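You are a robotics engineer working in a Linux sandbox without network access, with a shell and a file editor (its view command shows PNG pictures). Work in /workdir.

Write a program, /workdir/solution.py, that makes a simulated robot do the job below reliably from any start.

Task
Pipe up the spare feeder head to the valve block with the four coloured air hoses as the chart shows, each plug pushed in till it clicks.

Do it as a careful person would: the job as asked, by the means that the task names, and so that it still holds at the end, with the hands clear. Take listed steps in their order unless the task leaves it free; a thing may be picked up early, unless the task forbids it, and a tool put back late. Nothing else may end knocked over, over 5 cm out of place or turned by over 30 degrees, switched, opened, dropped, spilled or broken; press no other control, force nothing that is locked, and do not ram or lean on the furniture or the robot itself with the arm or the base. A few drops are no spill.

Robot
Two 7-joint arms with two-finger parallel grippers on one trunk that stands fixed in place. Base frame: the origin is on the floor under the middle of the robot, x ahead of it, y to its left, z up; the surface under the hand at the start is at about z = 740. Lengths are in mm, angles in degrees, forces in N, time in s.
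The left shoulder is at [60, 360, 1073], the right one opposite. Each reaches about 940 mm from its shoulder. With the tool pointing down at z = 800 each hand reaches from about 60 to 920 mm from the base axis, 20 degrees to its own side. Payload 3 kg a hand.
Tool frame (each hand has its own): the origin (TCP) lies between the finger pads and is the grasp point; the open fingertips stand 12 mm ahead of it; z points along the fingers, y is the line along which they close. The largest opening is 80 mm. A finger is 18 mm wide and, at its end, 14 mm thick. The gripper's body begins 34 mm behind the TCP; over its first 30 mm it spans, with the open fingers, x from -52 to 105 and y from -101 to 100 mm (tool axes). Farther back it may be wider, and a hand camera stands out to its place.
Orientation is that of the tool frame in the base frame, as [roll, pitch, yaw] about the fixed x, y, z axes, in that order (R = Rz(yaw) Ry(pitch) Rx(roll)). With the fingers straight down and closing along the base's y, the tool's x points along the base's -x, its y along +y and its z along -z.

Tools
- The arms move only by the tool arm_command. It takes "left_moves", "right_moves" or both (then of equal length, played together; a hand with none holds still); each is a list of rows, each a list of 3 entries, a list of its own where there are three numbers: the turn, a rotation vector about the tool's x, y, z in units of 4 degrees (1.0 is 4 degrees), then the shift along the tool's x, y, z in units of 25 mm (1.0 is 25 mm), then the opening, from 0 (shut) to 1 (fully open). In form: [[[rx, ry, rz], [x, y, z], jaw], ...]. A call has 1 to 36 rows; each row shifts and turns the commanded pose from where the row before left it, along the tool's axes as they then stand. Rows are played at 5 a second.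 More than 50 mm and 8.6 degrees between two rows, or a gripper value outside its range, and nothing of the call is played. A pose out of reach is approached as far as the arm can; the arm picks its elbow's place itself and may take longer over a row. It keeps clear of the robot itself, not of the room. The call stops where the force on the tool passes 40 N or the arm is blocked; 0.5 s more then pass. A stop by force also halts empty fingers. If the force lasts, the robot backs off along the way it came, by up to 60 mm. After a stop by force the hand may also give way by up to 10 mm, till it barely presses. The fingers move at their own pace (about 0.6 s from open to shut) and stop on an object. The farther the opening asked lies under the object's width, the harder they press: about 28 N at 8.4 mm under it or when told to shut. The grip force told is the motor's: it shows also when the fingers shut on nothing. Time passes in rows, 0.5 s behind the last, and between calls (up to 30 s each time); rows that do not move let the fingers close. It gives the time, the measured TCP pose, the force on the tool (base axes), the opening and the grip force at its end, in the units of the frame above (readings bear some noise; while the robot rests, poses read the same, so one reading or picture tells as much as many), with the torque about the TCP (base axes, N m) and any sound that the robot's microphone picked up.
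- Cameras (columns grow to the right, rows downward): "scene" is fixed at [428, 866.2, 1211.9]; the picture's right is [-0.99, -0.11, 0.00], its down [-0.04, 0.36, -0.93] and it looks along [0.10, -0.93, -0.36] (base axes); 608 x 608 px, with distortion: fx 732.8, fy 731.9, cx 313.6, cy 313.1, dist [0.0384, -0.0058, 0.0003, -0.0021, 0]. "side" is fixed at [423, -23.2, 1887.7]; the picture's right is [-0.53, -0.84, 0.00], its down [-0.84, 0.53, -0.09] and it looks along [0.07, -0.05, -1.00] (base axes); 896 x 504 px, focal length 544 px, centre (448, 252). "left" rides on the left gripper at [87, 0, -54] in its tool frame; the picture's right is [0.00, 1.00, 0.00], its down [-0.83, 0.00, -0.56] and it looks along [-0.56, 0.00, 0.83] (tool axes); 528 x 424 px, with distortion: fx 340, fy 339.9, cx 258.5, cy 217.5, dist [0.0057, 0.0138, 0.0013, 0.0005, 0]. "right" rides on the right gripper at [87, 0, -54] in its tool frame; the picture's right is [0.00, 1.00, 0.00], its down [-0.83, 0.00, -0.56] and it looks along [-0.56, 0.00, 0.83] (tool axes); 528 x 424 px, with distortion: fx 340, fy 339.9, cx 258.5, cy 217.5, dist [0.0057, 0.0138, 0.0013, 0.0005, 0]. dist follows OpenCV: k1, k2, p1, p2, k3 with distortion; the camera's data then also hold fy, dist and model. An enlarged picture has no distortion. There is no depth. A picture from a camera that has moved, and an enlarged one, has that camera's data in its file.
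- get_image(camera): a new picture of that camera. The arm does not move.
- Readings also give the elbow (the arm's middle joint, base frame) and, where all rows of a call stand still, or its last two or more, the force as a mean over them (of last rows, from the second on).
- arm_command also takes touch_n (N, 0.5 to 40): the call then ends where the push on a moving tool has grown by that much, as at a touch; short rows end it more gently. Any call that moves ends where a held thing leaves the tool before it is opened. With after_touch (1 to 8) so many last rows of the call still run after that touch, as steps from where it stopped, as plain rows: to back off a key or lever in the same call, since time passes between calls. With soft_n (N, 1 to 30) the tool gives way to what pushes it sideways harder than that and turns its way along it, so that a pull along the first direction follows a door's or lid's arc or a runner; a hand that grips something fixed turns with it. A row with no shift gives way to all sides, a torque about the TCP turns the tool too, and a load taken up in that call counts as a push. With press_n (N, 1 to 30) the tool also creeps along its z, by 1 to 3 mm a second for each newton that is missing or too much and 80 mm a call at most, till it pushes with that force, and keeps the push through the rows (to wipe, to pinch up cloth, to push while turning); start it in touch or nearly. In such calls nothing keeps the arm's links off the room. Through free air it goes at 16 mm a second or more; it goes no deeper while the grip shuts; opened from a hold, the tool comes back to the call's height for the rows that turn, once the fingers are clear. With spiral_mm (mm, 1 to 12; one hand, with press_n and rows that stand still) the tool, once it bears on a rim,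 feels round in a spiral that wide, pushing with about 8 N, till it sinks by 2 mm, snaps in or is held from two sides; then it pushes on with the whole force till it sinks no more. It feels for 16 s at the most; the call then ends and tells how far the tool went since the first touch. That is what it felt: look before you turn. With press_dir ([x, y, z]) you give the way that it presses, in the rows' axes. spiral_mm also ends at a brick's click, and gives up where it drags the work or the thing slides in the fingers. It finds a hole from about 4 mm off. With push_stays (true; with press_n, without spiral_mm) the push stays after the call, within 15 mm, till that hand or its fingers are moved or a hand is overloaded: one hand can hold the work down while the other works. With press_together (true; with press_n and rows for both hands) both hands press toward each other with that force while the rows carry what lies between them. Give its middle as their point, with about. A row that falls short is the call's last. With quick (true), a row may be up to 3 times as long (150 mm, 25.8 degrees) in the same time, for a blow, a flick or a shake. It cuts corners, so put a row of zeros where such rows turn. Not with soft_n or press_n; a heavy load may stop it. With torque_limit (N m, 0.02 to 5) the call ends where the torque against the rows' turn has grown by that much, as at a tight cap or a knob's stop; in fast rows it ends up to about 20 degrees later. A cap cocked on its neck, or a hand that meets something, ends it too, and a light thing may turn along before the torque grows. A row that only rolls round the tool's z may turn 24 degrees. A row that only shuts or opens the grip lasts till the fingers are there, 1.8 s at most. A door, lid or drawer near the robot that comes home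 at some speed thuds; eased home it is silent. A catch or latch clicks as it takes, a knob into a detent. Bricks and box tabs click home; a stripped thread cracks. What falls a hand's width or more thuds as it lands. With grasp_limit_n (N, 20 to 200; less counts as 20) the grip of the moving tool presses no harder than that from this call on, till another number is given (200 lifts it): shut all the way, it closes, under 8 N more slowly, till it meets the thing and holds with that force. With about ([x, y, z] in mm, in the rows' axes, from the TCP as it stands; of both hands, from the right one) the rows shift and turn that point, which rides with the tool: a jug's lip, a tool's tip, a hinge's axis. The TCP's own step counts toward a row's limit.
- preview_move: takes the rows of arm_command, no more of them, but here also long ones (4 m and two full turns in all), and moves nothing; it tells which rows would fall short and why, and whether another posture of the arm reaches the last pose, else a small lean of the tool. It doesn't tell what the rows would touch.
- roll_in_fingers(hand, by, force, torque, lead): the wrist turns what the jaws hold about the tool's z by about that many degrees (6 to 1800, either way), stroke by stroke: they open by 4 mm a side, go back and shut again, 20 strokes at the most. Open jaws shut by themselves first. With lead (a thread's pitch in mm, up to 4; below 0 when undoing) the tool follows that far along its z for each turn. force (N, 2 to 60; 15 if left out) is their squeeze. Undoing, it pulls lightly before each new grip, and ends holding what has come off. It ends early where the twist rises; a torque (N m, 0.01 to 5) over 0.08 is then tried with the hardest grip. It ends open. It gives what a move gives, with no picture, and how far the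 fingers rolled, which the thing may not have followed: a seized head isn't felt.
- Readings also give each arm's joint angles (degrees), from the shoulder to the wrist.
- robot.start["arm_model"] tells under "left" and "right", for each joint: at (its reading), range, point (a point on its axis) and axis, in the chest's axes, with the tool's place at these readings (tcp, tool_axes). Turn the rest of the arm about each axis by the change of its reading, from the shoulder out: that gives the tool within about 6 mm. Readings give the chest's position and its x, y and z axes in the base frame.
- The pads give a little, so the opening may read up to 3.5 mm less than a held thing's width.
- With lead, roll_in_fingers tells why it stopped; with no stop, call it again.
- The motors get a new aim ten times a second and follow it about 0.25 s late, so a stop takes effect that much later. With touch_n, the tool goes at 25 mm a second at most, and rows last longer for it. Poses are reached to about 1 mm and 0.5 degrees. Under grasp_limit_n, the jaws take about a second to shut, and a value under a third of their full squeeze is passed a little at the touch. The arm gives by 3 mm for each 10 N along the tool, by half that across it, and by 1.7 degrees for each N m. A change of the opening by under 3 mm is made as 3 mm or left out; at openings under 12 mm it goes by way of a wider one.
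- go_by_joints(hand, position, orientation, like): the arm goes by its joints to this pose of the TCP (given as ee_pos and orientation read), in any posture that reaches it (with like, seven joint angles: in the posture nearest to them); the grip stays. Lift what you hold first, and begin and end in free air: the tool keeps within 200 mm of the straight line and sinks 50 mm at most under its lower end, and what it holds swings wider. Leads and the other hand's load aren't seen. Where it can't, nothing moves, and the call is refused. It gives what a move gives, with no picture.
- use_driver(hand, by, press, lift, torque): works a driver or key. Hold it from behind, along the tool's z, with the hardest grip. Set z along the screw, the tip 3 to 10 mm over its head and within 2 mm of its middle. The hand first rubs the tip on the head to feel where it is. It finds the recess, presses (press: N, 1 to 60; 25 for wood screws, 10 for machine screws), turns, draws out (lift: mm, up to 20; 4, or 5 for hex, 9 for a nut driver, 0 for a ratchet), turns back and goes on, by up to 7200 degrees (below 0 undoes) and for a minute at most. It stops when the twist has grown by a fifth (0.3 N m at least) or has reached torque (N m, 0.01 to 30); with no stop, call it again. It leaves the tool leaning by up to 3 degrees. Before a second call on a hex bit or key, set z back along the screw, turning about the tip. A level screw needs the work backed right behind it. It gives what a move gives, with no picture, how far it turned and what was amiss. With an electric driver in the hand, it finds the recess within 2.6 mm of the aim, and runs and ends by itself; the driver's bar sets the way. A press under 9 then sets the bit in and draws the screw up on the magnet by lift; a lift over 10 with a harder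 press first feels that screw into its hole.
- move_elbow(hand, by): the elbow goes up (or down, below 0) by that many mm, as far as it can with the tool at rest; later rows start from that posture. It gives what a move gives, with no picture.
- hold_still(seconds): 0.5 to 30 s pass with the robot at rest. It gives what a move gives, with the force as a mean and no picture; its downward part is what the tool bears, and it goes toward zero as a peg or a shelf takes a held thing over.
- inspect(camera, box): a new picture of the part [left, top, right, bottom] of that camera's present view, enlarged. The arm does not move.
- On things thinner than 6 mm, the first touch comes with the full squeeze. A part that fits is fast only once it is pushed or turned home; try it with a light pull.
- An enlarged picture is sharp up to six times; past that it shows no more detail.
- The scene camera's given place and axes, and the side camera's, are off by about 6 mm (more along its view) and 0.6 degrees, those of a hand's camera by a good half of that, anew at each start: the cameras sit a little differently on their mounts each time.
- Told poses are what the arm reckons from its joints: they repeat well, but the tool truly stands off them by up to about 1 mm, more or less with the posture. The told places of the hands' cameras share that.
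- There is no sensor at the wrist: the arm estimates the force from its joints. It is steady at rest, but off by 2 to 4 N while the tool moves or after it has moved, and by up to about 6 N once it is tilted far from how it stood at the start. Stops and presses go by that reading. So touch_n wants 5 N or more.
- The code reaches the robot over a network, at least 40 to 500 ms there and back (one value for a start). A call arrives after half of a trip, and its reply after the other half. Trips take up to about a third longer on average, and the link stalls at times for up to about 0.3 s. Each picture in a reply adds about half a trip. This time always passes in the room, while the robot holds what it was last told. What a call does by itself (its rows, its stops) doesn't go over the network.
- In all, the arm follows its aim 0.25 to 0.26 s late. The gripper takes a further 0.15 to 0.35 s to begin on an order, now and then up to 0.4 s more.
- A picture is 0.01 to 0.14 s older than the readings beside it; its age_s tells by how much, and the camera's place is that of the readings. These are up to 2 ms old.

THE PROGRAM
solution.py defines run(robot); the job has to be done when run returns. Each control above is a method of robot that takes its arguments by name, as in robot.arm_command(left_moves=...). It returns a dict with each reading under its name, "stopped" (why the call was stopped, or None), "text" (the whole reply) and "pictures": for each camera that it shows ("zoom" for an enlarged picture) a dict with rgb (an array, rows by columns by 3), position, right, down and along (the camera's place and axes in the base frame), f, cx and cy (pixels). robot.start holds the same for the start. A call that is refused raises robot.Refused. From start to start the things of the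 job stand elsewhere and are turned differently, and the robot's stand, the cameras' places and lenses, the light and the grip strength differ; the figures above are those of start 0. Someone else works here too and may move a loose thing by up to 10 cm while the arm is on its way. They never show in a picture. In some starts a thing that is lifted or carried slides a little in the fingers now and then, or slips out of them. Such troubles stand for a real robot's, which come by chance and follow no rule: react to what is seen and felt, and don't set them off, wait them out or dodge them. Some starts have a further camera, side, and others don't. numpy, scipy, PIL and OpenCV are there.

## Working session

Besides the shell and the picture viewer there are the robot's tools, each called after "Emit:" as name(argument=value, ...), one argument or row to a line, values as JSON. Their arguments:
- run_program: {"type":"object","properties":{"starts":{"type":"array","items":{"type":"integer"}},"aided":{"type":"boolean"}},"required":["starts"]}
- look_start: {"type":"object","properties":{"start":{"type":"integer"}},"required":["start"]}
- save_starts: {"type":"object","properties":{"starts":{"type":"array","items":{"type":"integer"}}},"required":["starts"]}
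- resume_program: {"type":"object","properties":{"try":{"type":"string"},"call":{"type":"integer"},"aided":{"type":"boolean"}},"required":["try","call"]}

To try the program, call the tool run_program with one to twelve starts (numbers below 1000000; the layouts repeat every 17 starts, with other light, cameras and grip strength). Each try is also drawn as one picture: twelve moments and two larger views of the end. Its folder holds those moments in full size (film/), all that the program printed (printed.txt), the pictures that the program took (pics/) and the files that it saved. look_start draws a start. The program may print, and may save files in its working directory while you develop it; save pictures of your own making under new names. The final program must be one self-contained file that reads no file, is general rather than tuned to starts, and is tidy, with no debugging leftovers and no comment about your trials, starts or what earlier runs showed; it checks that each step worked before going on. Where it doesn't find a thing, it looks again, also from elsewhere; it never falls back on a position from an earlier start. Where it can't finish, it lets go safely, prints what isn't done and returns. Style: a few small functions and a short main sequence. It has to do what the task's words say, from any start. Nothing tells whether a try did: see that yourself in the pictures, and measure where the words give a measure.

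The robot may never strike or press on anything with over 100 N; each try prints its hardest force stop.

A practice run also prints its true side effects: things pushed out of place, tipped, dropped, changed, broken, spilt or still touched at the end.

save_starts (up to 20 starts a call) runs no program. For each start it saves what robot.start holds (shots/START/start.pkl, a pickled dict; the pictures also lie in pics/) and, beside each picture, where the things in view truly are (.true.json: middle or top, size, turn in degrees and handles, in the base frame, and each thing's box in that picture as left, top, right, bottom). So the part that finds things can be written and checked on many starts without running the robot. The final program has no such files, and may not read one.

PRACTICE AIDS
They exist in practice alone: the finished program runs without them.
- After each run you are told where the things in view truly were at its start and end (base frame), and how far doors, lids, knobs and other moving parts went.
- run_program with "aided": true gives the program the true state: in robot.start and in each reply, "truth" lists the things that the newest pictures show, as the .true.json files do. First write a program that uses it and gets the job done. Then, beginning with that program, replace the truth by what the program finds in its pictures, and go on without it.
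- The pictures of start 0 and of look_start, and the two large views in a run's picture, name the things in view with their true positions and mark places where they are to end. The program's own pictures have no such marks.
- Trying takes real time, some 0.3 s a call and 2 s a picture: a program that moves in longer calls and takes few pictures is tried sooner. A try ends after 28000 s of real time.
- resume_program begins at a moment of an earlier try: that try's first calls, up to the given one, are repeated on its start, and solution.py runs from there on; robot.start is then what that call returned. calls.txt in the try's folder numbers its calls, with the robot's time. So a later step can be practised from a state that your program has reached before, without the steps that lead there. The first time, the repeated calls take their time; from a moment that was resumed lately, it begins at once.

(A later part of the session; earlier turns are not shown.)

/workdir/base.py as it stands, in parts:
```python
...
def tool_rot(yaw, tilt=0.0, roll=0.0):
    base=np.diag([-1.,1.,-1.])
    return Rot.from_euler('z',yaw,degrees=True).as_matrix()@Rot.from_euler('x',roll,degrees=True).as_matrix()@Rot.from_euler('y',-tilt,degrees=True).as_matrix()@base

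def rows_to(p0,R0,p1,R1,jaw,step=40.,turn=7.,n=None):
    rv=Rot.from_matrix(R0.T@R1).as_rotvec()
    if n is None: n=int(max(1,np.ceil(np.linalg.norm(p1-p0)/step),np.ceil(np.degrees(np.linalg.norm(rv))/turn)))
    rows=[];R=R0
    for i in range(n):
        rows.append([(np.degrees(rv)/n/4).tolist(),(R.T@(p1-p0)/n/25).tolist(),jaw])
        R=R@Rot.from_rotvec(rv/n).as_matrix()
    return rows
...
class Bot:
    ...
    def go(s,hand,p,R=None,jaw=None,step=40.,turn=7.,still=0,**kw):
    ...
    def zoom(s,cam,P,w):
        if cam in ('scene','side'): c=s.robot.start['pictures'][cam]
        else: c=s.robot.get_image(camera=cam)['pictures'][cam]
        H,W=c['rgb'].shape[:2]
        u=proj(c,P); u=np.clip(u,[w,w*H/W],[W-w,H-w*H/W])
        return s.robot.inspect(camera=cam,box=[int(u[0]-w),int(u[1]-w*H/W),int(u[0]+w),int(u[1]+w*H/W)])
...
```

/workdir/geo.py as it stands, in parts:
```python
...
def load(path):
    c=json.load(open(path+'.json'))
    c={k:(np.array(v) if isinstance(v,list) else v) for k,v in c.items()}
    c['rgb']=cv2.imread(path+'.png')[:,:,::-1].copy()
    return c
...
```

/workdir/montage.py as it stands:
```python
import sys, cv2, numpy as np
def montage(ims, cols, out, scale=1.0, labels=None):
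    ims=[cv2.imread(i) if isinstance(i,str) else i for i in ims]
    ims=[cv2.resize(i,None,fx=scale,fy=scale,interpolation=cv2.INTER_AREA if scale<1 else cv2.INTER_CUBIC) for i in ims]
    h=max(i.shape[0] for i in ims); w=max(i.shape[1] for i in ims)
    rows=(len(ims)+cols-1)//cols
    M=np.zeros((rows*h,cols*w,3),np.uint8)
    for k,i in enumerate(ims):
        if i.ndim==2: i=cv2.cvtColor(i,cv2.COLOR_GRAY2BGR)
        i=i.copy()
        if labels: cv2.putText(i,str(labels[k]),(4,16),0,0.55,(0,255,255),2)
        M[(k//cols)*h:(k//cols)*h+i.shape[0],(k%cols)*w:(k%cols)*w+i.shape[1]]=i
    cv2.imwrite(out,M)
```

Emit:
run_program(
  starts=[9,10,11,12,13,14,15,16],
)

```text
start 9: the program ran to its end; ended at 3 s after 6 calls; force stops 0; side effects: none; picture: runs/007_start9/film.png
truly, at the start (base frame, mm): red air hose middle [622.0, -47.0, 743.0]; red hose plug middle [742.0, -49.0, 747.0], turned -113.0 degrees; red hose plug middle [708.0, -132.0, 747.0], turned -113.0 degrees; blue air hose middle [536.0, 282.0, 743.0]; blue hose plug middle [637.0, 348.0, 747.0], turned -79.0 degrees; blue hose plug middle [654.0, 260.0, 747.0], turned -79.0 degrees; yellow air hose middle [474.0, 166.0, 743.0]; yellow hose plug middle [591.0, 198.0, 747.0], turned -97.0 degrees; yellow hose plug middle [580.0, 108.0, 747.0], turned -97.0 degrees; green air hose middle [693.0, -398.0, 743.0]; green hose plug middle [781.0, -316.0, 747.0], turned -69.0 degrees; green hose plug middle [814.0, -399.0, 747.0], turned -69.0 degrees; hose chart middle [943.0, 146.0, 913.0], turned -90.0 degrees
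truly, at the end (base frame, mm): red air hose middle [622.0, -47.0, 743.0]; red hose plug middle [742.0, -49.0, 747.0], turned -113.0 degrees; red hose plug middle [708.0, -132.0, 747.0], turned -113.0 degrees; blue air hose middle [536.0, 282.0, 743.0]; blue hose plug middle [637.0, 348.0, 747.0], turned -79.0 degrees; blue hose plug middle [654.0, 260.0, 747.0], turned -79.0 degrees; yellow air hose middle [474.0, 166.0, 743.0]; yellow hose plug middle [591.0, 198.0, 747.0], turned -97.0 degrees; yellow hose plug middle [580.0, 108.0, 747.0], turned -97.0 degrees; green air hose middle [693.0, -398.0, 743.0]; green hose plug middle [781.0, -316.0, 747.0], turned -69.0 degrees; green hose plug middle [814.0, -399.0, 747.0], turned -69.0 degrees
None [499.8, 230.2, 1120.0] [499.9, -230.7, 1119.8] [12.4, -8.5, 2.3, 118.8, 3.9, 84.0, 13.6]
None [449.8, 190.1, 1010.6] [449.4, -189.9, 1010.8] [16.1, -21.8, 8.5, 154.6, 0.6, 35.4, 13.7]

start 10: the program ran to its end; ended at 5 s after 6 calls; force stops 0; side effects: none; picture: runs/007_start10/film.png
truly, at the start (base frame, mm): red air hose middle [499.0, -5.0, 743.0]; red hose plug middle [619.0, -7.0, 747.0], turned -113.0 degrees; red hose plug middle [584.0, -90.0, 747.0], turned -113.0 degrees; blue air hose middle [605.0, 423.0, 743.0]; blue hose plug middle [720.0, 389.0, 747.0], turned -129.0 degrees; blue hose plug middle [664.0, 318.0, 747.0], turned -129.0 degrees; yellow air hose middle [427.0, 31.0, 745.0]; yellow hose plug middle [542.0, 66.0, 747.0], turned -95.0 degrees; yellow hose plug middle [536.0, -22.0, 748.0], turned -96.0 degrees; green air hose middle [354.0, -309.0, 741.0]; green hose plug middle [467.0, -269.0, 747.0], turned -93.0 degrees; green hose plug middle [463.0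, -358.0, 747.0], turned -92.0 degrees; hose chart middle [892.0, -43.0, 913.0], turned -84.0 degrees
truly, at the end (base frame, mm): red air hose middle [499.0, -5.0, 743.0]; red hose plug middle [619.0, -7.0, 747.0], turned -113.0 degrees; red hose plug middle [584.0, -90.0, 747.0], turned -113.0 degrees; blue air hose middle [605.0, 423.0, 743.0]; blue hose plug middle [720.0, 389.0, 747.0], turned -129.0 degrees; blue hose plug middle [664.0, 318.0, 747.0], turned -129.0 degrees; yellow air hose middle [427.0, 31.0, 745.0]; yellow hose plug middle [542.0, 66.0, 747.0], turned -95.0 degrees; yellow hose plug middle [536.0, -22.0, 748.0], turned -96.0 degrees; green air hose middle [354.0, -309.0, 741.0]; green hose plug middle [467.0, -269.0, 747.0], turned -93.0 degrees; green hose plug middle [463.0, -358.0, 747.0], turned -92.0 degrees
None [499.3, 230.6, 1120.3] [500.0, -229.9, 1120.2] [12.4, -8.5, 2.2, 118.7, 4.1, 84.2, 13.4]
None [449.5, 190.1, 1010.2] [450.1, -189.3, 1009.8] [16.0, -21.8, 8.6, 154.6, 0.3, 35.5, 13.8]

start 11: the program ran to its end; ended at 5 s after 6 calls; force stops 0; side effects: none; picture: runs/007_start11/film.png
truly, at the start (base frame, mm): red air hose middle [478.0, -177.0, 743.0]; red hose plug middle [597.0, -191.0, 747.0], turned -119.0 degrees; red hose plug middle [554.0, -270.0, 747.0], turned -119.0 degrees; blue air hose middle [462.0, 273.0, 743.0]; blue hose plug middle [571.0, 324.0, 747.0], turned -86.0 degrees; blue hose plug middle [576.0, 235.0, 747.0], turned -86.0 degrees; yellow air hose middle [367.0, 61.0, 742.0]; yellow hose plug middle [479.0, 104.0, 747.0], turned -91.0 degrees; yellow hose plug middle [478.0, 15.0, 747.0], turned -91.0 degrees; green air hose middle [334.0, -266.0, 742.0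]; green hose plug middle [451.0, -238.0, 747.0], turned -98.0 degrees; green hose plug middle [438.0, -326.0, 747.0], turned -98.0 degrees; hose chart middle [877.0, -8.0, 913.0], turned -93.0 degrees
truly, at the end (base frame, mm): red air hose middle [478.0, -177.0, 743.0]; red hose plug middle [597.0, -191.0, 747.0], turned -119.0 degrees; red hose plug middle [554.0, -270.0, 747.0], turned -119.0 degrees; blue air hose middle [462.0, 273.0, 743.0]; blue hose plug middle [571.0, 324.0, 747.0], turned -86.0 degrees; blue hose plug middle [576.0, 235.0, 747.0], turned -86.0 degrees; yellow air hose middle [367.0, 61.0, 742.0]; yellow hose plug middle [479.0, 104.0, 747.0], turned -91.0 degrees; yellow hose plug middle [478.0, 15.0, 747.0], turned -91.0 degrees; green air hose middle [334.0, -266.0, 742.0]; green hose plug middle [451.0, -238.0, 747.0], turned -98.0 degrees; green hose plug middle [438.0, -326.0, 747.0], turned -98.0 degrees
None [499.8, 230.5, 1119.8] [499.9, -229.8, 1119.9] [15.3, -8.4, -0.4, 118.7, 3.6, 84.1, 13.9]
None [449.5, 189.9, 1010.1] [450.2, -189.9, 1010.2] [18.4, -21.7, 6.0, 154.6, -1.0, 35.5, 15.0]

start 12: the program ran to its end; ended at 3 s after 6 calls; force stops 0; side effects: none; picture: runs/007_start12/film.png
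truly, at the start (base frame, mm): red air hose middle [502.0, -175.0, 743.0]; red hose plug middle [571.0, -76.0, 747.0], turned -57.0 degrees; red hose plug middle [620.0, -152.0, 747.0], turned -57.0 degrees; blue air hose middle [362.0, 334.0, 743.0]; blue hose plug middle [474.0, 378.0, 747.0], turned -90.0 degrees; blue hose plug middle [474.0, 288.0, 747.0], turned -90.0 degrees; yellow air hose middle [480.0, 146.0, 743.0]; yellow hose plug middle [587.0, 203.0, 747.0], turned -83.0 degrees; yellow hose plug middle [597.0, 114.0, 747.0], turned -83.0 degrees; green air hose middle [594.0, -385.0, 743.0]; green hose plug middle [648.0, -278.0, 747.0], turned -49.0 degrees; green hose plug middle [707.0, -345.0, 747.0], turned -49.0 degrees; hose chart middle [885.0, -2.0, 913.0], turned -67.0 degrees
truly, at the end (base frame, mm): red air hose middle [502.0, -175.0, 743.0]; red hose plug middle [571.0, -76.0, 747.0], turned -57.0 degrees; red hose plug middle [620.0, -152.0, 747.0], turned -57.0 degrees; blue air hose middle [362.0, 334.0, 743.0]; blue hose plug middle [474.0, 378.0, 747.0], turned -90.0 degrees; blue hose plug middle [474.0, 288.0, 747.0], turned -90.0 degrees; yellow air hose middle [480.0, 146.0, 743.0]; yellow hose plug middle [587.0, 203.0, 747.0], turned -83.0 degrees; yellow hose plug middle [597.0, 114.0, 747.0], turned -83.0 degrees; green air hose middle [594.0, -385.0, 743.0]; green hose plug middle [648.0, -278.0, 747.0], turned -49.0 degrees; green hose plug middle [707.0, -345.0, 747.0], turned -49.0 degrees
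None [499.6, 229.7, 1119.9] [500.0, -230.5, 1119.5] [10.0, -8.4, 4.6, 118.7, 4.4, 84.1, 13.4]
None [449.4, 189.9, 1010.5] [449.8, -190.0, 1010.1] [14.0, -21.9, 10.7, 154.6, 1.6, 35.5, 13.1]

start 13: the program ran to its end; ended at 4 s after 6 calls; force stops 0; side effects: none; picture: runs/007_start13/film.png
truly, at the start (base frame, mm): red air hose middle [642.0, -79.0, 743.0]; red hose plug middle [744.0, -14.0, 747.0], turned -79.0 degrees; red hose plug middle [760.0, -102.0, 747.0], turned -79.0 degrees; blue air hose middle [432.0, 360.0, 743.0]; blue hose plug middle [553.0, 358.0, 747.0], turned -113.0 degrees; blue hose plug middle [518.0, 275.0, 747.0], turned -113.0 degrees; yellow air hose middle [520.0, 7.0, 743.0]; yellow hose plug middle [604.0, 94.0, 747.0], turned -66.0 degrees; yellow hose plug middle [641.0, 12.0, 747.0], turned -66.0 degrees; green air hose middle [587.0, -229.0, 743.0]; green hose plug middle [706.0, -212.0, 747.0], turned -104.0 degrees; green hose plug middle [685.0, -299.0, 747.0], turned -104.0 degrees
truly, at the end (base frame, mm): red air hose middle [642.0, -79.0, 743.0]; red hose plug middle [744.0, -14.0, 747.0], turned -79.0 degrees; red hose plug middle [760.0, -102.0, 747.0], turned -79.0 degrees; blue air hose middle [432.0, 360.0, 743.0]; blue hose plug middle [553.0, 358.0, 747.0], turned -113.0 degrees; blue hose plug middle [518.0, 275.0, 747.0], turned -113.0 degrees; yellow air hose middle [520.0, 7.0, 743.0]; yellow hose plug middle [604.0, 94.0, 747.0], turned -66.0 degrees; yellow hose plug middle [641.0, 12.0, 747.0], turned -66.0 degrees; green air hose middle [587.0, -229.0, 743.0]; green hose plug middle [706.0, -212.0, 747.0], turned -104.0 degrees; green hose plug middle [685.0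, -299.0, 747.0], turned -104.0 degrees
None [499.8, 230.0, 1120.0] [500.0, -230.1, 1120.3] [15.4, -8.4, -0.7, 118.7, 4.0, 84.1, 13.9]
None [449.8, 189.7, 1010.1] [449.9, -190.8, 1010.2] [18.5, -21.7, 5.9, 154.7, -1.1, 35.3, 15.2]

start 14: the program ran to its end; ended at 6 s after 6 calls; force stops 0; side effects: none; picture: runs/007_start14/film.png
truly, at the start (base frame, mm): red air hose middle [395.0, 2.0, 743.0]; red hose plug middle [481.0, 86.0, 747.0], turned -68.0 degrees; red hose plug middle [515.0, 3.0, 747.0], turned -68.0 degrees; blue air hose middle [448.0, 289.0, 743.0]; blue hose plug middle [495.0, 400.0, 747.0], turned -45.0 degrees; blue hose plug middle [559.0, 337.0, 747.0], turned -45.0 degrees; yellow air hose middle [385.0, 153.0, 744.0]; yellow hose plug middle [445.0, 257.0, 748.0], turned -52.0 degrees; yellow hose plug middle [501.0, 187.0, 747.0], turned -51.0 degrees; green air hose middle [393.0, -233.0, 743.0]; green hose plug middle [478.0, -147.0, 747.0], turned -66.0 degrees; green hose plug middle [514.0, -230.0, 747.0], turned -66.0 degrees; hose chart middle [777.0, 49.0, 913.0], turned -84.0 degrees
truly, at the end (base frame, mm): red air hose middle [395.0, 2.0, 743.0]; red hose plug middle [481.0, 86.0, 747.0], turned -68.0 degrees; red hose plug middle [515.0, 3.0, 747.0], turned -68.0 degrees; blue air hose middle [448.0, 289.0, 743.0]; blue hose plug middle [495.0, 400.0, 747.0], turned -45.0 degrees; blue hose plug middle [559.0, 337.0, 747.0], turned -45.0 degrees; yellow air hose middle [385.0, 153.0, 744.0]; yellow hose plug middle [445.0, 257.0, 748.0], turned -52.0 degrees; yellow hose plug middle [501.0, 187.0, 747.0], turned -51.0 degrees; green air hose middle [393.0, -233.0, 743.0]; green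 hose plug middle [478.0, -147.0, 747.0], turned -66.0 degrees; green hose plug middle [514.0, -230.0, 747.0], turned -66.0 degrees; hose chart middle [777.0, 49.0, 913.0], turned -84.0 degrees
None [500.6, 230.6, 1119.7] [499.4, -229.8, 1119.7] [6.0, -8.3, 8.2, 118.5, 4.9, 84.2, 12.8]
None [450.7, 189.6, 1009.8] [449.5, -189.6, 1010.1] [10.8, -21.9, 14.0, 154.5, 4.2, 35.3, 11.4]

start 15: the program ran to its end; ended at 6 s after 6 calls; force stops 0; side effects: none; picture: runs/007_start15/film.png
truly, at the start (base frame, mm): red air hose middle [473.0, -77.0, 743.0]; red hose plug middle [593.0, -63.0, 747.0], turned -105.0 degrees; red hose plug middle [570.0, -149.0, 747.0], turned -105.0 degrees; blue air hose middle [467.0, 279.0, 743.0]; blue hose plug middle [553.0, 364.0, 747.0], turned -67.0 degrees; blue hose plug middle [587.0, 281.0, 747.0], turned -67.0 degrees; yellow air hose middle [354.0, -9.0, 740.0]; yellow hose plug middle [457.0, 55.0, 747.0], turned -79.0 degrees; yellow hose plug middle [471.0, -34.0, 748.0], turned -80.0 degrees; green air hose middle [629.0, -305.0, 743.0]; green hose plug middle [750.0, -296.0, 747.0], turned -108.0 degrees; green hose plug middle [722.0, -382.0, 747.0], turned -108.0 degrees; hose chart middle [903.0, 119.0, 913.0], turned -79.0 degrees
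truly, at the end (base frame, mm): red air hose middle [473.0, -77.0, 743.0]; red hose plug middle [593.0, -63.0, 747.0], turned -105.0 degrees; red hose plug middle [570.0, -149.0, 747.0], turned -105.0 degrees; blue air hose middle [467.0, 279.0, 743.0]; blue hose plug middle [553.0, 364.0, 747.0], turned -67.0 degrees; blue hose plug middle [587.0, 281.0, 747.0], turned -67.0 degrees; yellow air hose middle [354.0, -9.0, 740.0]; yellow hose plug middle [457.0, 55.0, 747.0], turned -79.0 degrees; yellow hose plug middle [471.0, -34.0, 748.0], turned -80.0 degrees; green air hose middle [629.0, -305.0, 743.0]; green hose plug middle [750.0, -296.0, 747.0], turned -108.0 degrees; green hose plug middle [722.0, -382.0, 747.0], turned -108.0 degrees
None [500.4, 229.6, 1120.5] [499.4, -230.2, 1120.9] [7.8, -8.4, 6.8, 118.5, 4.5, 84.2, 13.5]
None [449.7, 190.0, 1011.0] [449.8, -190.8, 1010.6] [12.1, -22.2, 12.7, 154.6, 2.9, 35.5, 12.4]

start 16: the program ran to its end; ended at 5 s after 6 calls; force stops 0; side effects: none; picture: runs/007_start16/film.png
truly, at the start (base frame, mm): red air hose middle [540.0, 20.0, 743.0]; red hose plug middle [660.0, 8.0, 747.0], turned -118.0 degrees; red hose plug middle [618.0, -72.0, 747.0], turned -118.0 degrees; blue air hose middle [601.0, 272.0, 743.0]; blue hose plug middle [672.0, 369.0, 747.0], turned -58.0 degrees; blue hose plug middle [719.0, 292.0, 747.0], turned -58.0 degrees; yellow air hose middle [410.0, 52.0, 744.0]; yellow hose plug middle [489.0, 142.0, 747.0], turned -63.0 degrees; yellow hose plug middle [531.0, 61.0, 748.0], turned -64.0 degrees; green air hose middle [419.0, -296.0, 743.0]; green hose plug middle [504.0, -211.0, 747.0], turned -67.0 degrees; green hose plug middle [539.0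, -294.0, 747.0], turned -67.0 degrees; hose chart middle [870.0, -116.0, 913.0], turned -91.0 degrees
truly, at the end (base frame, mm): red air hose middle [540.0, 20.0, 743.0]; red hose plug middle [660.0, 8.0, 747.0], turned -118.0 degrees; red hose plug middle [618.0, -72.0, 747.0], turned -118.0 degrees; blue air hose middle [601.0, 272.0, 743.0]; blue hose plug middle [672.0, 369.0, 747.0], turned -58.0 degrees; blue hose plug middle [719.0, 292.0, 747.0], turned -58.0 degrees; yellow air hose middle [410.0, 52.0, 744.0]; yellow hose plug middle [489.0, 142.0, 747.0], turned -63.0 degrees; yellow hose plug middle [531.0, 61.0, 748.0], turned -64.0 degrees; green air hose middle [419.0, -296.0, 743.0]; green hose plug middle [504.0, -211.0, 747.0], turned -67.0 degrees; green hose plug middle [539.0, -294.0, 747.0], turned -67.0 degrees; hose chart middle [870.0, -116.0, 913.0], turned -91.0 degrees
None [499.7, 229.7, 1119.2] [499.8, -230.8, 1120.1] [8.8, -8.4, 5.7, 118.7, 4.6, 84.2, 13.2]
None [449.5, 190.1, 1010.5] [450.1, -190.1, 1010.3] [13.0, -22.2, 11.8, 154.8, 2.4, 35.2, 12.8]
```

```bash
cd /workdir; ls runs/006_start0/pics runs | tr '\n' ' '; python3 -c "
from montage import *
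import glob
fs=[]
for s in (0,5,8,9):
    fs+=sorted(glob.glob(f'runs/00[67]_start{s}/pics/00[1-9]*.png'))
montage(fs,4,'v/a.png',0.8,[f[9:-4].replace('pics/','') for f in fs])"
```

```text
runs: 002_start0 003_start0 004_start0 005_start0 006_start0 006_start1 006_start2 006_start3 006_start4 006_start5 006_start6 006_start7 006_start8 007_start10 007_start11 007_start12 007_start13 007_start14 007_start15 007_start16 007_start9  runs/006_start0/pics: 000_left.json 000_left.png 000_right.json 000_right.png 000_scene.json 000_scene.png 000_side.json 000_side.png 002_left.json 002_left.png 003_right.json 003_right.png 005_left.json 005_left.png 006_right.json 006_right.png 
```

View /workdir/v/a.png

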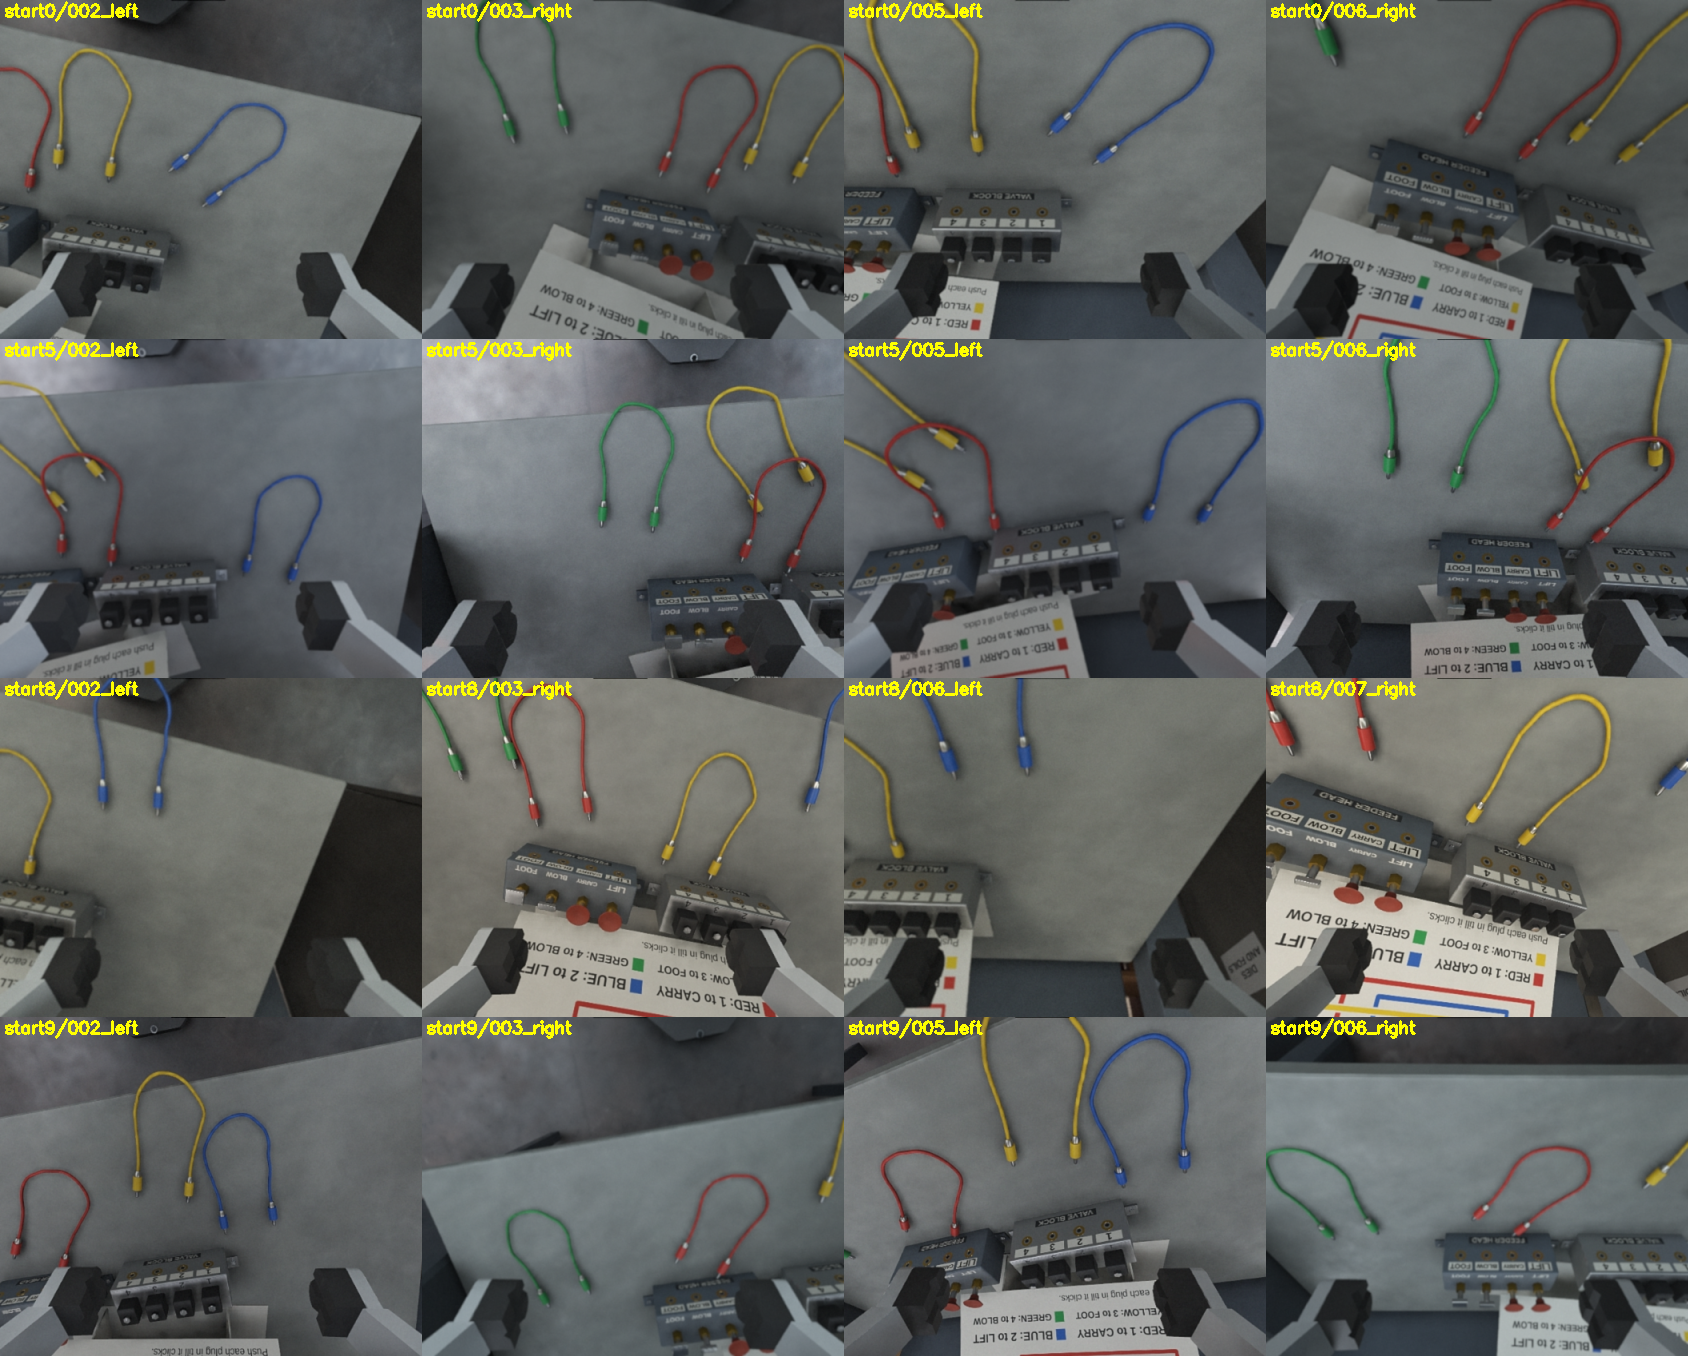

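```bash
cd /workdir; cat > t1.py <<'E'
from geo import *
from montage import montage
import glob
from scipy import ndimage as ndi
def balanced(rgb):
    im=rgb.astype(np.float32)+1
    g=im.mean(2,keepdims=True); r=(im/g).reshape(-1,3)
    grey=(np.abs(r-np.median(r,0)).max(1)<0.08)&(g.ravel()>50)
    return im/np.median(r[grey],0)
out=[];lab=[]
for s in range(17):
    fs=sorted(glob.glob(f'runs/00[67]_start{s}/pics/00[1-9]*.png'))[2:]
    for f in fs:
        c=load(f[:-4]); im=balanced(c['rgb'])
        hsv=cv2.cvtColor(im/255,cv2.COLOR_RGB2HSV)
        y=np.log((im[...,0]+8)/(im[...,2]+8))
        d=ndi.gaussian_filter(y,2.5)-ndi.gaussian_filter(y,8)
        if s in (0,3,5,9,12,14): out.append(np.clip(d*800+60,0,255).astype(np.uint8)[100:380]);lab.append(s)
        # colour stats
        H,S,V=hsv[...,0],hsv[...,1],hsv[...,2]
        st=[]
        for nm,lo,hi in (('r',-20,15),('y',40,60),('g',110,160),('b',205,235)):
            h=np.where(H>300,H-360,H); m=(h>lo)&(h<hi)&(S>0.5)&(V>0.15); m=ndi.binary_erosion(m,iterations=2)
            if m.sum()>20: st.append(f'{nm} {np.median(h[m]):.0f} {np.median(S[m]):.2f} {np.median(V[m]):.2f}')
        print(s,f[-9:-4],np.median(c['rgb'].reshape(-1,3),0),st)
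montage(out,4,'v/a.png',0.75,lab)
E
python3 t1.py
```

```text
0 _left [101. 105. 104.] ['r 3 0.61 0.45', 'y 46 0.72 0.61', 'b 222 0.63 0.56']
0 right [80. 84. 83.] ['r 2 0.64 0.43', 'y 45 0.72 0.49', 'g 137 0.61 0.36', 'b 221 0.70 0.49']
1 _left [113. 112. 112.] ['r 2 0.63 0.51', 'y 49 0.74 0.74', 'g 137 0.60 0.52', 'b 220 0.67 0.65']
1 right [92. 92. 91.] ['r 2 0.62 0.53', 'y 49 0.75 0.66', 'g 137 0.57 0.47', 'b 221 0.69 0.58']
2 _left [98. 98. 94.] ['r 2 0.66 0.53', 'y 47 0.75 0.65', 'g 137 0.60 0.36', 'b 220 0.69 0.58']
2 right [91. 95. 94.] ['r 3 0.64 0.41', 'g 137 0.58 0.43']
3 _left [98. 97. 96.] ['r 2 0.62 0.46', 'y 47 0.74 0.62', 'g 137 0.60 0.32', 'b 220 0.69 0.58']
3 right [89. 88. 86.] ['r 2 0.65 0.49', 'y 42 0.70 0.19', 'g 136 0.59 0.42', 'b 221 0.69 0.52']
4 _left [103. 104. 103.] ['r 2 0.68 0.52', 'y 47 0.72 0.65', 'g 137 0.60 0.48', 'b 222 0.63 0.55']
4 right [ 94. 103. 106.] ['r 2 0.62 0.49', 'y 45 0.71 0.57', 'g 137 0.61 0.43', 'b 220 0.69 0.54']
5 _left [90. 94. 98.] ['r 2 0.66 0.47', 'y 45 0.68 0.60', 'b 221 0.67 0.46']
5 right [ 99. 105. 105.] ['r 3 0.64 0.44', 'y 45 0.75 0.64', 'g 138 0.60 0.50', 'b 221 0.68 0.42']
6 _left [97. 96. 93.] ['r 6 0.59 0.39', 'y 50 0.75 0.68', 'b 220 0.68 0.60']
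6 right [91. 88. 83.] ['r 6 0.63 0.37', 'y 42 0.70 0.18', 'g 136 0.58 0.43', 'b 221 0.69 0.54']
7 _left [116. 122. 123.] ['r 2 0.67 0.65', 'y 49 0.73 0.77', 'g 137 0.61 0.49', 'b 221 0.61 0.69']
7 right [107. 111. 107.] ['r 6 0.66 0.45', 'y 48 0.74 0.69', 'g 137 0.61 0.49', 'b 220 0.69 0.60']
8 _left [103. 105.  98.] ['r 2 0.68 0.58', 'y 47 0.71 0.57', 'b 222 0.65 0.54']
8 right [127. 126. 116.] ['r 2 0.63 0.59', 'y 47 0.70 0.76', 'g 137 0.60 0.57', 'b 221 0.67 0.64']
9 _left [105. 108. 108.] ['r 5 0.58 0.49', 'y 45 0.72 0.67', 'g 137 0.61 0.47', 'b 222 0.65 0.57']
9 right [102. 110. 111.] ['r 5 0.59 0.53', 'y 45 0.69 0.67', 'g 137 0.58 0.40']
10 _left [ 93.  97. 101.] ['r 2 0.69 0.56', 'y 47 0.76 0.66', 'g 137 0.62 0.44', 'b 221 0.68 0.52']
10 right [98. 99. 96.] ['r 3 0.66 0.45', 'y 46 0.78 0.58', 'g 138 0.62 0.46', 'b 221 0.70 0.48']
11 _left [ 99. 105. 104.] ['r 6 0.60 0.46', 'y 46 0.74 0.64', 'g 138 0.61 0.47', 'b 221 0.67 0.56']
11 right [90. 94. 92.] ['r 3 0.65 0.49', 'y 46 0.75 0.57', 'g 137 0.60 0.42', 'b 221 0.69 0.55']
12 _left [145. 135. 124.] ['r 2 0.61 0.67', 'y 49 0.71 0.77', 'b 221 0.63 0.72']
12 right [123. 122. 116.] ['r 2 0.63 0.64', 'y 48 0.71 0.63', 'g 137 0.58 0.48', 'b 219 0.67 0.65']
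13 _left [93. 98. 97.] ['r 2 0.68 0.49', 'y 47 0.74 0.66', 'g 138 0.65 0.38', 'b 222 0.69 0.48']
13 right [78. 78. 74.] ['r 5 0.64 0.36', 'y 47 0.75 0.55', 'g 137 0.65 0.43']
14 _left [130. 133. 127.] ['r 2 0.61 0.66', 'y 49 0.68 0.78', 'g 137 0.59 0.60', 'b 220 0.65 0.70']
14 right [107. 108.  99.] ['r 4 0.59 0.50', 'y 43 0.72 0.22', 'g 137 0.61 0.45']
15 _left [112. 116. 114.] ['r 2 0.68 0.59', 'y 49 0.74 0.77', 'g 137 0.61 0.46', 'b 220 0.70 0.57']
15 right [120. 122. 118.] ['r 2 0.64 0.60', 'y 48 0.77 0.68', 'g 138 0.65 0.57']
16 _left [104. 108. 108.] ['r 2 0.65 0.56', 'y 46 0.71 0.67', 'b 221 0.63 0.57']
16 right [84. 89. 89.] ['r 2 0.64 0.43', 'y 45 0.76 0.52', 'g 137 0.59 0.41', 'b 220 0.69 0.51']
```

View /workdir/v/a.png

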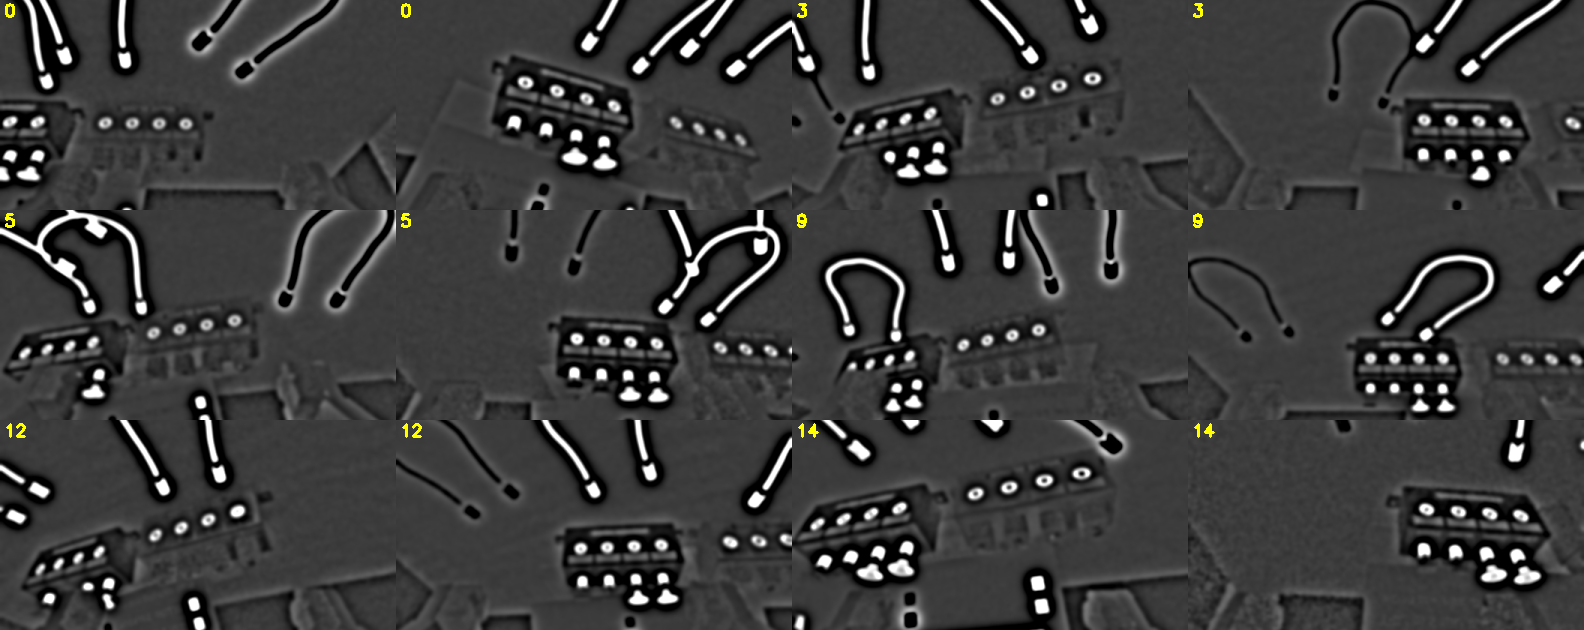

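```bash
cd /workdir; mkdir -p src; cat > src/a_head.py <<'E'
"""Pipe the spare feeder head to the valve block with the four air hoses, as the chart shows.

Lengths are in mm, angles in degrees, forces in N; places are in the robot's base frame.
"""
import itertools

import cv2
import numpy as np
from scipy import ndimage
from scipy.optimize import least_squares
from scipy.spatial.transform import Rotation

HANDS = ("left", "right")
UP = np.array([0.0, 0.0, 1.0])
HUES = {"red": 2.0, "yellow": 47.0, "green": 137.0, "blue": 221.0}

BENCH_Z = 740.0
SOCKET_Z, SOCKET_PITCH, RING_RADIUS = 790.0, 45.0, 9.0
SLEEVE_RADIUS, SLEEVE_HALF, PLUG_HALF = 7.5, 12.5, 24.5


def heading(yaw, pitch=0.0):
    yaw, pitch = np.radians([yaw, pitch])
    return np.array([np.cos(yaw) * np.cos(pitch), np.sin(yaw) * np.cos(pitch), np.sin(pitch)])


def yaw_of(vector):
    return np.degrees(np.arctan2(vector[1], vector[0]))


def wrap(angle):
    return (angle + 180.0) % 360.0 - 180.0


def unit(vector):
    return vector / np.linalg.norm(vector, axis=-1, keepdims=True)


def tool_axes(yaw, lean):
    """Tool orientation with the fingers down, leaning towards the heading yaw, the camera behind them."""
    return Rotation.from_euler("yz", [-lean, yaw], degrees=True).as_matrix() @ np.diag([-1.0, 1.0, -1.0])

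E
cat > src/b_view.py <<'E'

# ---------------------------------------------------------------- pictures

class View:
    """A picture with its camera's geometry."""

    def __init__(self, picture, gains=1.0):
        self.rgb = picture["rgb"].astype(np.float32) / np.float32(gains)
        self.size = np.array(self.rgb.shape[1::-1])
        self.matrix = np.array([[picture["f"], 0, picture["cx"]],
                                [0, picture.get("fy", picture["f"]), picture["cy"]], [0, 0, 1.0]])
        self.dist = np.array(picture.get("dist", np.zeros(5)), float)
        self.told = np.array(picture["position"], float), np.array([picture[k] for k in ("right", "down", "along")])
        self.origin, self.axes = self.told

    def mounted(self, error):
        """Allow for the camera's error on its mount: a shift and a turn in its own axes."""
        origin, axes = self.told
        self.origin = origin + error[:3] @ axes
        self.axes = Rotation.from_rotvec(error[3:], degrees=True).as_matrix() @ axes
        return self

    def rays(self, pixels):
        flat = cv2.undistortPoints(np.array(pixels, float).reshape(-1, 1, 2), self.matrix, self.dist)[:, 0]
        return unit(np.c_[flat, np.ones(len(flat))] @ self.axes)

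    def on_plane(self, pixels, point, normal=UP):
        rays = self.rays(pixels)
        return self.origin + rays * ((point - self.origin) @ normal / (rays @ normal))[:, None]

    def project(self, points):
        local = (np.asarray(points, float) - self.origin) @ self.axes.T
        flat = np.clip(local[..., :2] / np.maximum(local[..., 2:], 1e-3), -2, 2)
        x, y = flat[..., 0], flat[..., 1]
        k1, k2, p1, p2, _ = self.dist
        r2 = x * x + y * y
        radial = 1 + k1 * r2 + k2 * r2 * r2
        bent = np.stack([x * radial + 2 * p1 * x * y + p2 * (r2 + 2 * x * x),
                         y * radial + 2 * p2 * x * y + p1 * (r2 + 2 * y * y)], -1)
        return bent * np.diag(self.matrix)[:2] + self.matrix[:2, 2]

    def sample(self, image, points):
        """The image's values where a grid of points appears in it; zero outside."""
        pixels = self.project(points).astype(np.float32)
        return cv2.remap(image, pixels[..., 0], pixels[..., 1], cv2.INTER_LINEAR)

    def warmth(self):
        return np.log((self.rgb[..., 0] + 8) / (self.rgb[..., 2] + 8))

    def colour_mask(self, colour):
        hue, saturation, value = cv2.split(cv2.cvtColor(cv2.blur(self.rgb, (2, 2)) / 255, cv2.COLOR_RGB2HSV))
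        return (np.abs(wrap(hue - HUES[colour])) < 16) & (saturation > 0.42) & (value > 0.1)


def colour_cast(picture):
    """The camera's gains for red, green and blue, from the grey things that fill most of a picture."""
    rgb = picture["rgb"].reshape(-1, 3) + 1.0
    ratio = rgb / rgb.mean(1, keepdims=True)
    grey = (np.abs(ratio - np.median(ratio, 0)).max(1) < 0.08) & (rgb.mean(1) > 40)
    return np.median(ratio[grey], 0)

E
cat > src/c_blocks.py <<'E'

# ---------------------------------------------------------------- the two blocks

class Block:
    """A box with four sockets in its front face, numbered from the left; yaw is the way into them."""

    def __init__(self, middle, yaw):
        self.middle, self.yaw = np.array(middle, float), float(yaw)
        self.inward, self.leftward = heading(yaw), heading(yaw + 90)

    def socket(self, index):
        return self.middle + (1.5 - index) * SOCKET_PITCH * self.leftward

    def local(self, points):
        return (points - self.middle) @ np.array([self.inward, self.leftward, UP]).T


def ring_spots(view):
    """Places, at the sockets' height, of small brass blobs with a dark middle."""
    warmth = view.warmth()
    scale = view.matrix[0, 0] / 340
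    fine = ndimage.gaussian_filter(warmth, 0.7 * scale)
    blobs = ndimage.gaussian_filter(warmth, 2.5 * scale) - ndimage.gaussian_filter(warmth, 9 * scale)
    labels, _ = ndimage.label(ndimage.binary_fill_holes(blobs > 0.07))
    spots = []
    for label, box in enumerate(ndimage.find_objects(labels), 1):
        rows, cols = np.nonzero(labels[box] == label)
        rows, cols = rows + box[0].start, cols + box[1].start
        place = view.on_plane([cols.mean(), rows.mean()], SOCKET_Z * UP)[0]
        radius = RING_RADIUS * view.matrix[0, 0] / np.linalg.norm(place - view.origin)
        hollow = fine[round(rows.mean()), round(cols.mean())] < 0.85 * np.percentile(fine[rows, cols], 85)
        if hollow and 0.3 < len(rows) / (np.pi * radius ** 2) < 2.2:
            spots.append(place)
    return spots


def socket_rows(view):
    """The blocks of which a picture shows all four sockets, each with how blue its face is."""
    spots = np.array(ring_spots(view))
    found = []
    for a, b in itertools.permutations(spots, 2):
        block = Block((a + b) / 2, yaw_of(a - b) - 90)
        sockets = np.array([block.socket(i) for i in range(4)])
        misses = np.linalg.norm(sockets[:, None] - spots, axis=2).min(1)
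        if abs(block.yaw) < 70 and misses.max() < 5:
            face = view.sample(view.warmth(), ((sockets[1:] + sockets[:-1]) / 2)[None])
            found.append((block, -float(np.median(face))))
    return found


def ring_pixel(view, block, index, reach=12.0):
    """Where the picture shows the middle of a socket's ring near its expected place, or None."""
    step, half = 0.25, RING_RADIUS + 3
    offsets = np.arange(-half - reach, half + reach + step / 2, step)
    grid = block.socket(index) + offsets[None, :, None] * block.leftward + offsets[:, None, None] * UP
    patch = view.sample(view.warmth(), grid)
    radius = np.hypot(*np.meshgrid(*[np.arange(-half, half + step / 2, step)] * 2))
    ring = ndimage.gaussian_filter(((radius > 4.6) & (radius < RING_RADIUS)).astype(np.float32), 2)
    _, score, _, (col, row) = cv2.minMaxLoc(cv2.matchTemplate(patch, ring, cv2.TM_CCOEFF_NORMED))
    if score < 0.85:
        return None
    return view.project(grid[row + len(ring) // 2, col + len(ring) // 2])

E
cat > dev.py <<'E'
import glob, json, sys, os, numpy as np, cv2
from geo import load
from montage import montage
np.set_printoptions(precision=1,suppress=True,linewidth=200)
def source(): return ''.join(open(f).read() for f in sorted(glob.glob('/workdir/src/*.py')))
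exec(compile(source(),'main','exec'))
def truth(s):
    T={}
    for c in ['scene','side','left','right']:
        for t in json.load(open(f'/workdir/shots/{s}/pics/000_{c}.true.json'))['things']: T[(t['name'],tuple(t['centre']))]=t
    return list(T.values())
E
cat > t1.py <<'E'
from dev import *
for s in range(17):
    fs=sorted(glob.glob(f'runs/00[67]_start{s}/pics/00[1-9]*.png'))
    o=[]
    for f in fs[2:]:
        c=load(f[:-4]); v=View(c,colour_cast(c))
        o.append([f'{b.middle[:2]} {b.yaw:.0f} b{bl:.2f}' for b,bl in socket_rows(v)])
    print(s,o)
E
python3 t1.py
```

```text
0 [['[687.   64.7] -11 b0.01', '[687.   64.6] -12 b0.01'], ['[ 637.8 -184.1] -11 b0.20', '[ 637.5 -184.1] -12 b0.20', '[690.8  64.8] -12 b0.05', '[691.   64.8] -12 b0.05']]
1 [['[559.  223.9] 3 b0.02', '[559.  223.9] 3 b0.02', '[571.5 -29.4] 3 b0.18', '[571.6 -29.6] 3 b0.18'], ['[578.4 -27.3] 2 b0.19', '[578.2 -27.6] 2 b0.19']]
2 [['[610.2 284. ] 11 b0.02', '[610.3 284. ] 11 b0.01', '[659.2  35.6] 11 b0.19', '[659.5  35.3] 11 b0.19'], ['[659.2  37. ] 12 b0.19', '[659.4  37.3] 11 b0.19']]
3 [['[630.7 241.6] 8 b-0.02', '[630.8 241.6] 8 b-0.02', '[666.3  -5.1] 8 b0.18', '[665.7  -4.9] 8 b0.19'], ['[668.7  -9.2] 9 b0.21', '[668.7  -9.3] 9 b0.21']]
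4 [['[734.7 115.6] -14 b0.01', '[734.6 115.6] -14 b0.01'], ['[ 681.5 -131.7] -14 b0.21', '[ 681.5 -131.6] -14 b0.21', '[746.5 121.5] -15 b0.05']]
5 [['[680.1 147.6] 4 b0.03', '[680.4 147.6] 4 b0.03', '[ 698.2 -101.3] 4 b0.17', '[ 697.5 -100.8] 2 b0.18'], ['[713.5 -95.2] 3 b0.19', '[713.2 -95.4] 4 b0.19']]
6 [['[536.4 148.8] 1 b0.02', '[536.3 148.9] 1 b0.02'], ['[533.9 -99.9] 1 b0.18', '[ 533.8 -100.1] 1 b0.18']]
7 [['[552.5   2.7] -2 b-0.02', '[552.4   2.6] -2 b-0.02'], ['[ 551.8 -244.8] -1 b0.18', '[ 551.6 -244.9] -2 b0.18', '[559.1   7.9] -1 b-0.00', '[559.    7.8] -2 b-0.00']]
8 [['[649.5 -71.6] -14 b-0.05', '[649.6 -71.7] -13 b-0.05'], ['[ 591.1 -311.9] -14 b0.18', '[ 590.9 -311.9] -14 b0.18', '[649.1 -70.8] -14 b0.01', '[648.9 -70.6] -13 b0.01']]
9 [['[717.4 166. ] 9 b0.02', '[717.7 165.9] 9 b0.02', '[756.4 -74. ] 8 b0.18'], ['[772.7 -85.2] 11 b0.17', '[772.6 -85.4] 10 b0.17', '[728.9 162.3] 10 b0.05', '[728.8 161.9] 10 b0.05']]
10 [['[682.4  86.5] -4 b-0.00', '[682.2  86.7] -4 b-0.00'], ['[ 664.8 -159.3] -4 b0.21', '[ 664.7 -159.2] -4 b0.21', '[683.9  97.5] -4 b0.04', '[683.9  97.7] -4 b0.03']]
11 [['[650.9  78.8] -5 b0.03', '[651.2  78.8] -5 b0.04'], ['[ 639.7 -166.2] -5 b0.21', '[ 639.4 -166.3] -5 b0.22', '[662.9  87.8] -5 b0.07', '[662.8  87.7] -5 b0.06']]
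12 [['[648.7 156.5] 14 b-0.04', '[648.6 156.5] 14 b-0.04', '[709.  -86.9] 14 b0.17', '[709.2 -87.3] 14 b0.17'], ['[699.4 -90.4] 14 b0.20', '[699.7 -90.4] 15 b0.20']]
13 [['[753.1 140.8] 10 b0.00', '[753.  140.9] 10 b0.01', '[ 800.6 -112.2] 10 b0.16', '[ 800.2 -112.2] 10 b0.16'], ['[ 804.2 -107.3] 11 b0.19', '[ 804.5 -107.2] 10 b0.19']]
14 [['[579.3 219. ] 5 b0.01', '[579.5 219.2] 5 b0.01', '[600.2 -33. ] 5 b0.18', '[600.5 -33.2] 5 b0.18'], ['[600.9 -26.9] 5 b0.19', '[600.6 -27. ] 5 b0.19']]
15 [['[632.4 156. ] 13 b0.01', '[632.4 156. ] 13 b0.01', '[690.9 -97.7] 13 b0.16', '[690.5 -97.6] 13 b0.16'], ['[692.3 -84.1] 13 b0.18', '[692.4 -84.1] 13 b0.18']]
16 [['[670.7 145.1] -4 b0.01', '[670.8 145.3] -4 b0.01', '[ 653.2 -101.3] -5 b0.20', '[ 653.9 -103.3] -3 b0.19'], ['[ 659.6 -107.2] -5 b0.16', '[ 659.5 -107.1] -5 b0.16', '[682.  148.5] -5 b0.06', '[681.4 146.6] -5 b0.06']]
```

```bash
cd /workdir; cat base.py > solution.py; cat >> solution.py <<'E'

def run(robot):
    b=Bot(robot)
    p0,R0=b.cmd['left']
    for p,R in (([800,-400,760],tool_rot(20,22)),([300,300,756],tool_rot(-30,22)),([600,100,756],tool_rot(-120,22)),([600,100,756],tool_rot(170,22)),([600,100,756],tool_rot(100,22))):
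        t=time.time()
        r=robot.preview_move(left_moves=rows_to(p0,R0,np.array(p,float),R,1,n=2)); print({k:v for k,v in r.items() if k not in('truth',)},time.time()-t)
    # the left hand as seen by the right camera: side and front
    b.go('left',[520,230,1000],tool_rot(0,0),jaw=0.17)
    b.go('right',[520,-150,1060],tool_rot(90,56))
    robot.get_image(camera='right'); b.zoom('right',[520,230,1060],150)
    b.go('left',[520,230,1000],tool_rot(-90,0),jaw=0.17)
    b.zoom('right',[520,230,1060],150)
    b.go('left',[450,400,1100],tool_rot(0,0))
    # the blocks from the side
    b.go('right',[520,-400,1000],tool_rot(70,40))
    b.go('right',[630,-380,930],tool_rot(78,40))
    b.zoom('right',[660,-184,830],150)
    b.go('right',[520,-400,1000],tool_rot(70,40))
    b.go('right',[520,-160,930],tool_rot(-11,30))
    b.zoom('right',[660,-184,830],170)
    b.go('right',[620,-180,1060],tool_rot(-11,-25))
    b.zoom('right',[660,-184,830],170)
    b.go('right',[430,-180,1060],tool_rot(-11,25))
    robot.get_image(camera='right')
E
```

```text
(no output)
```

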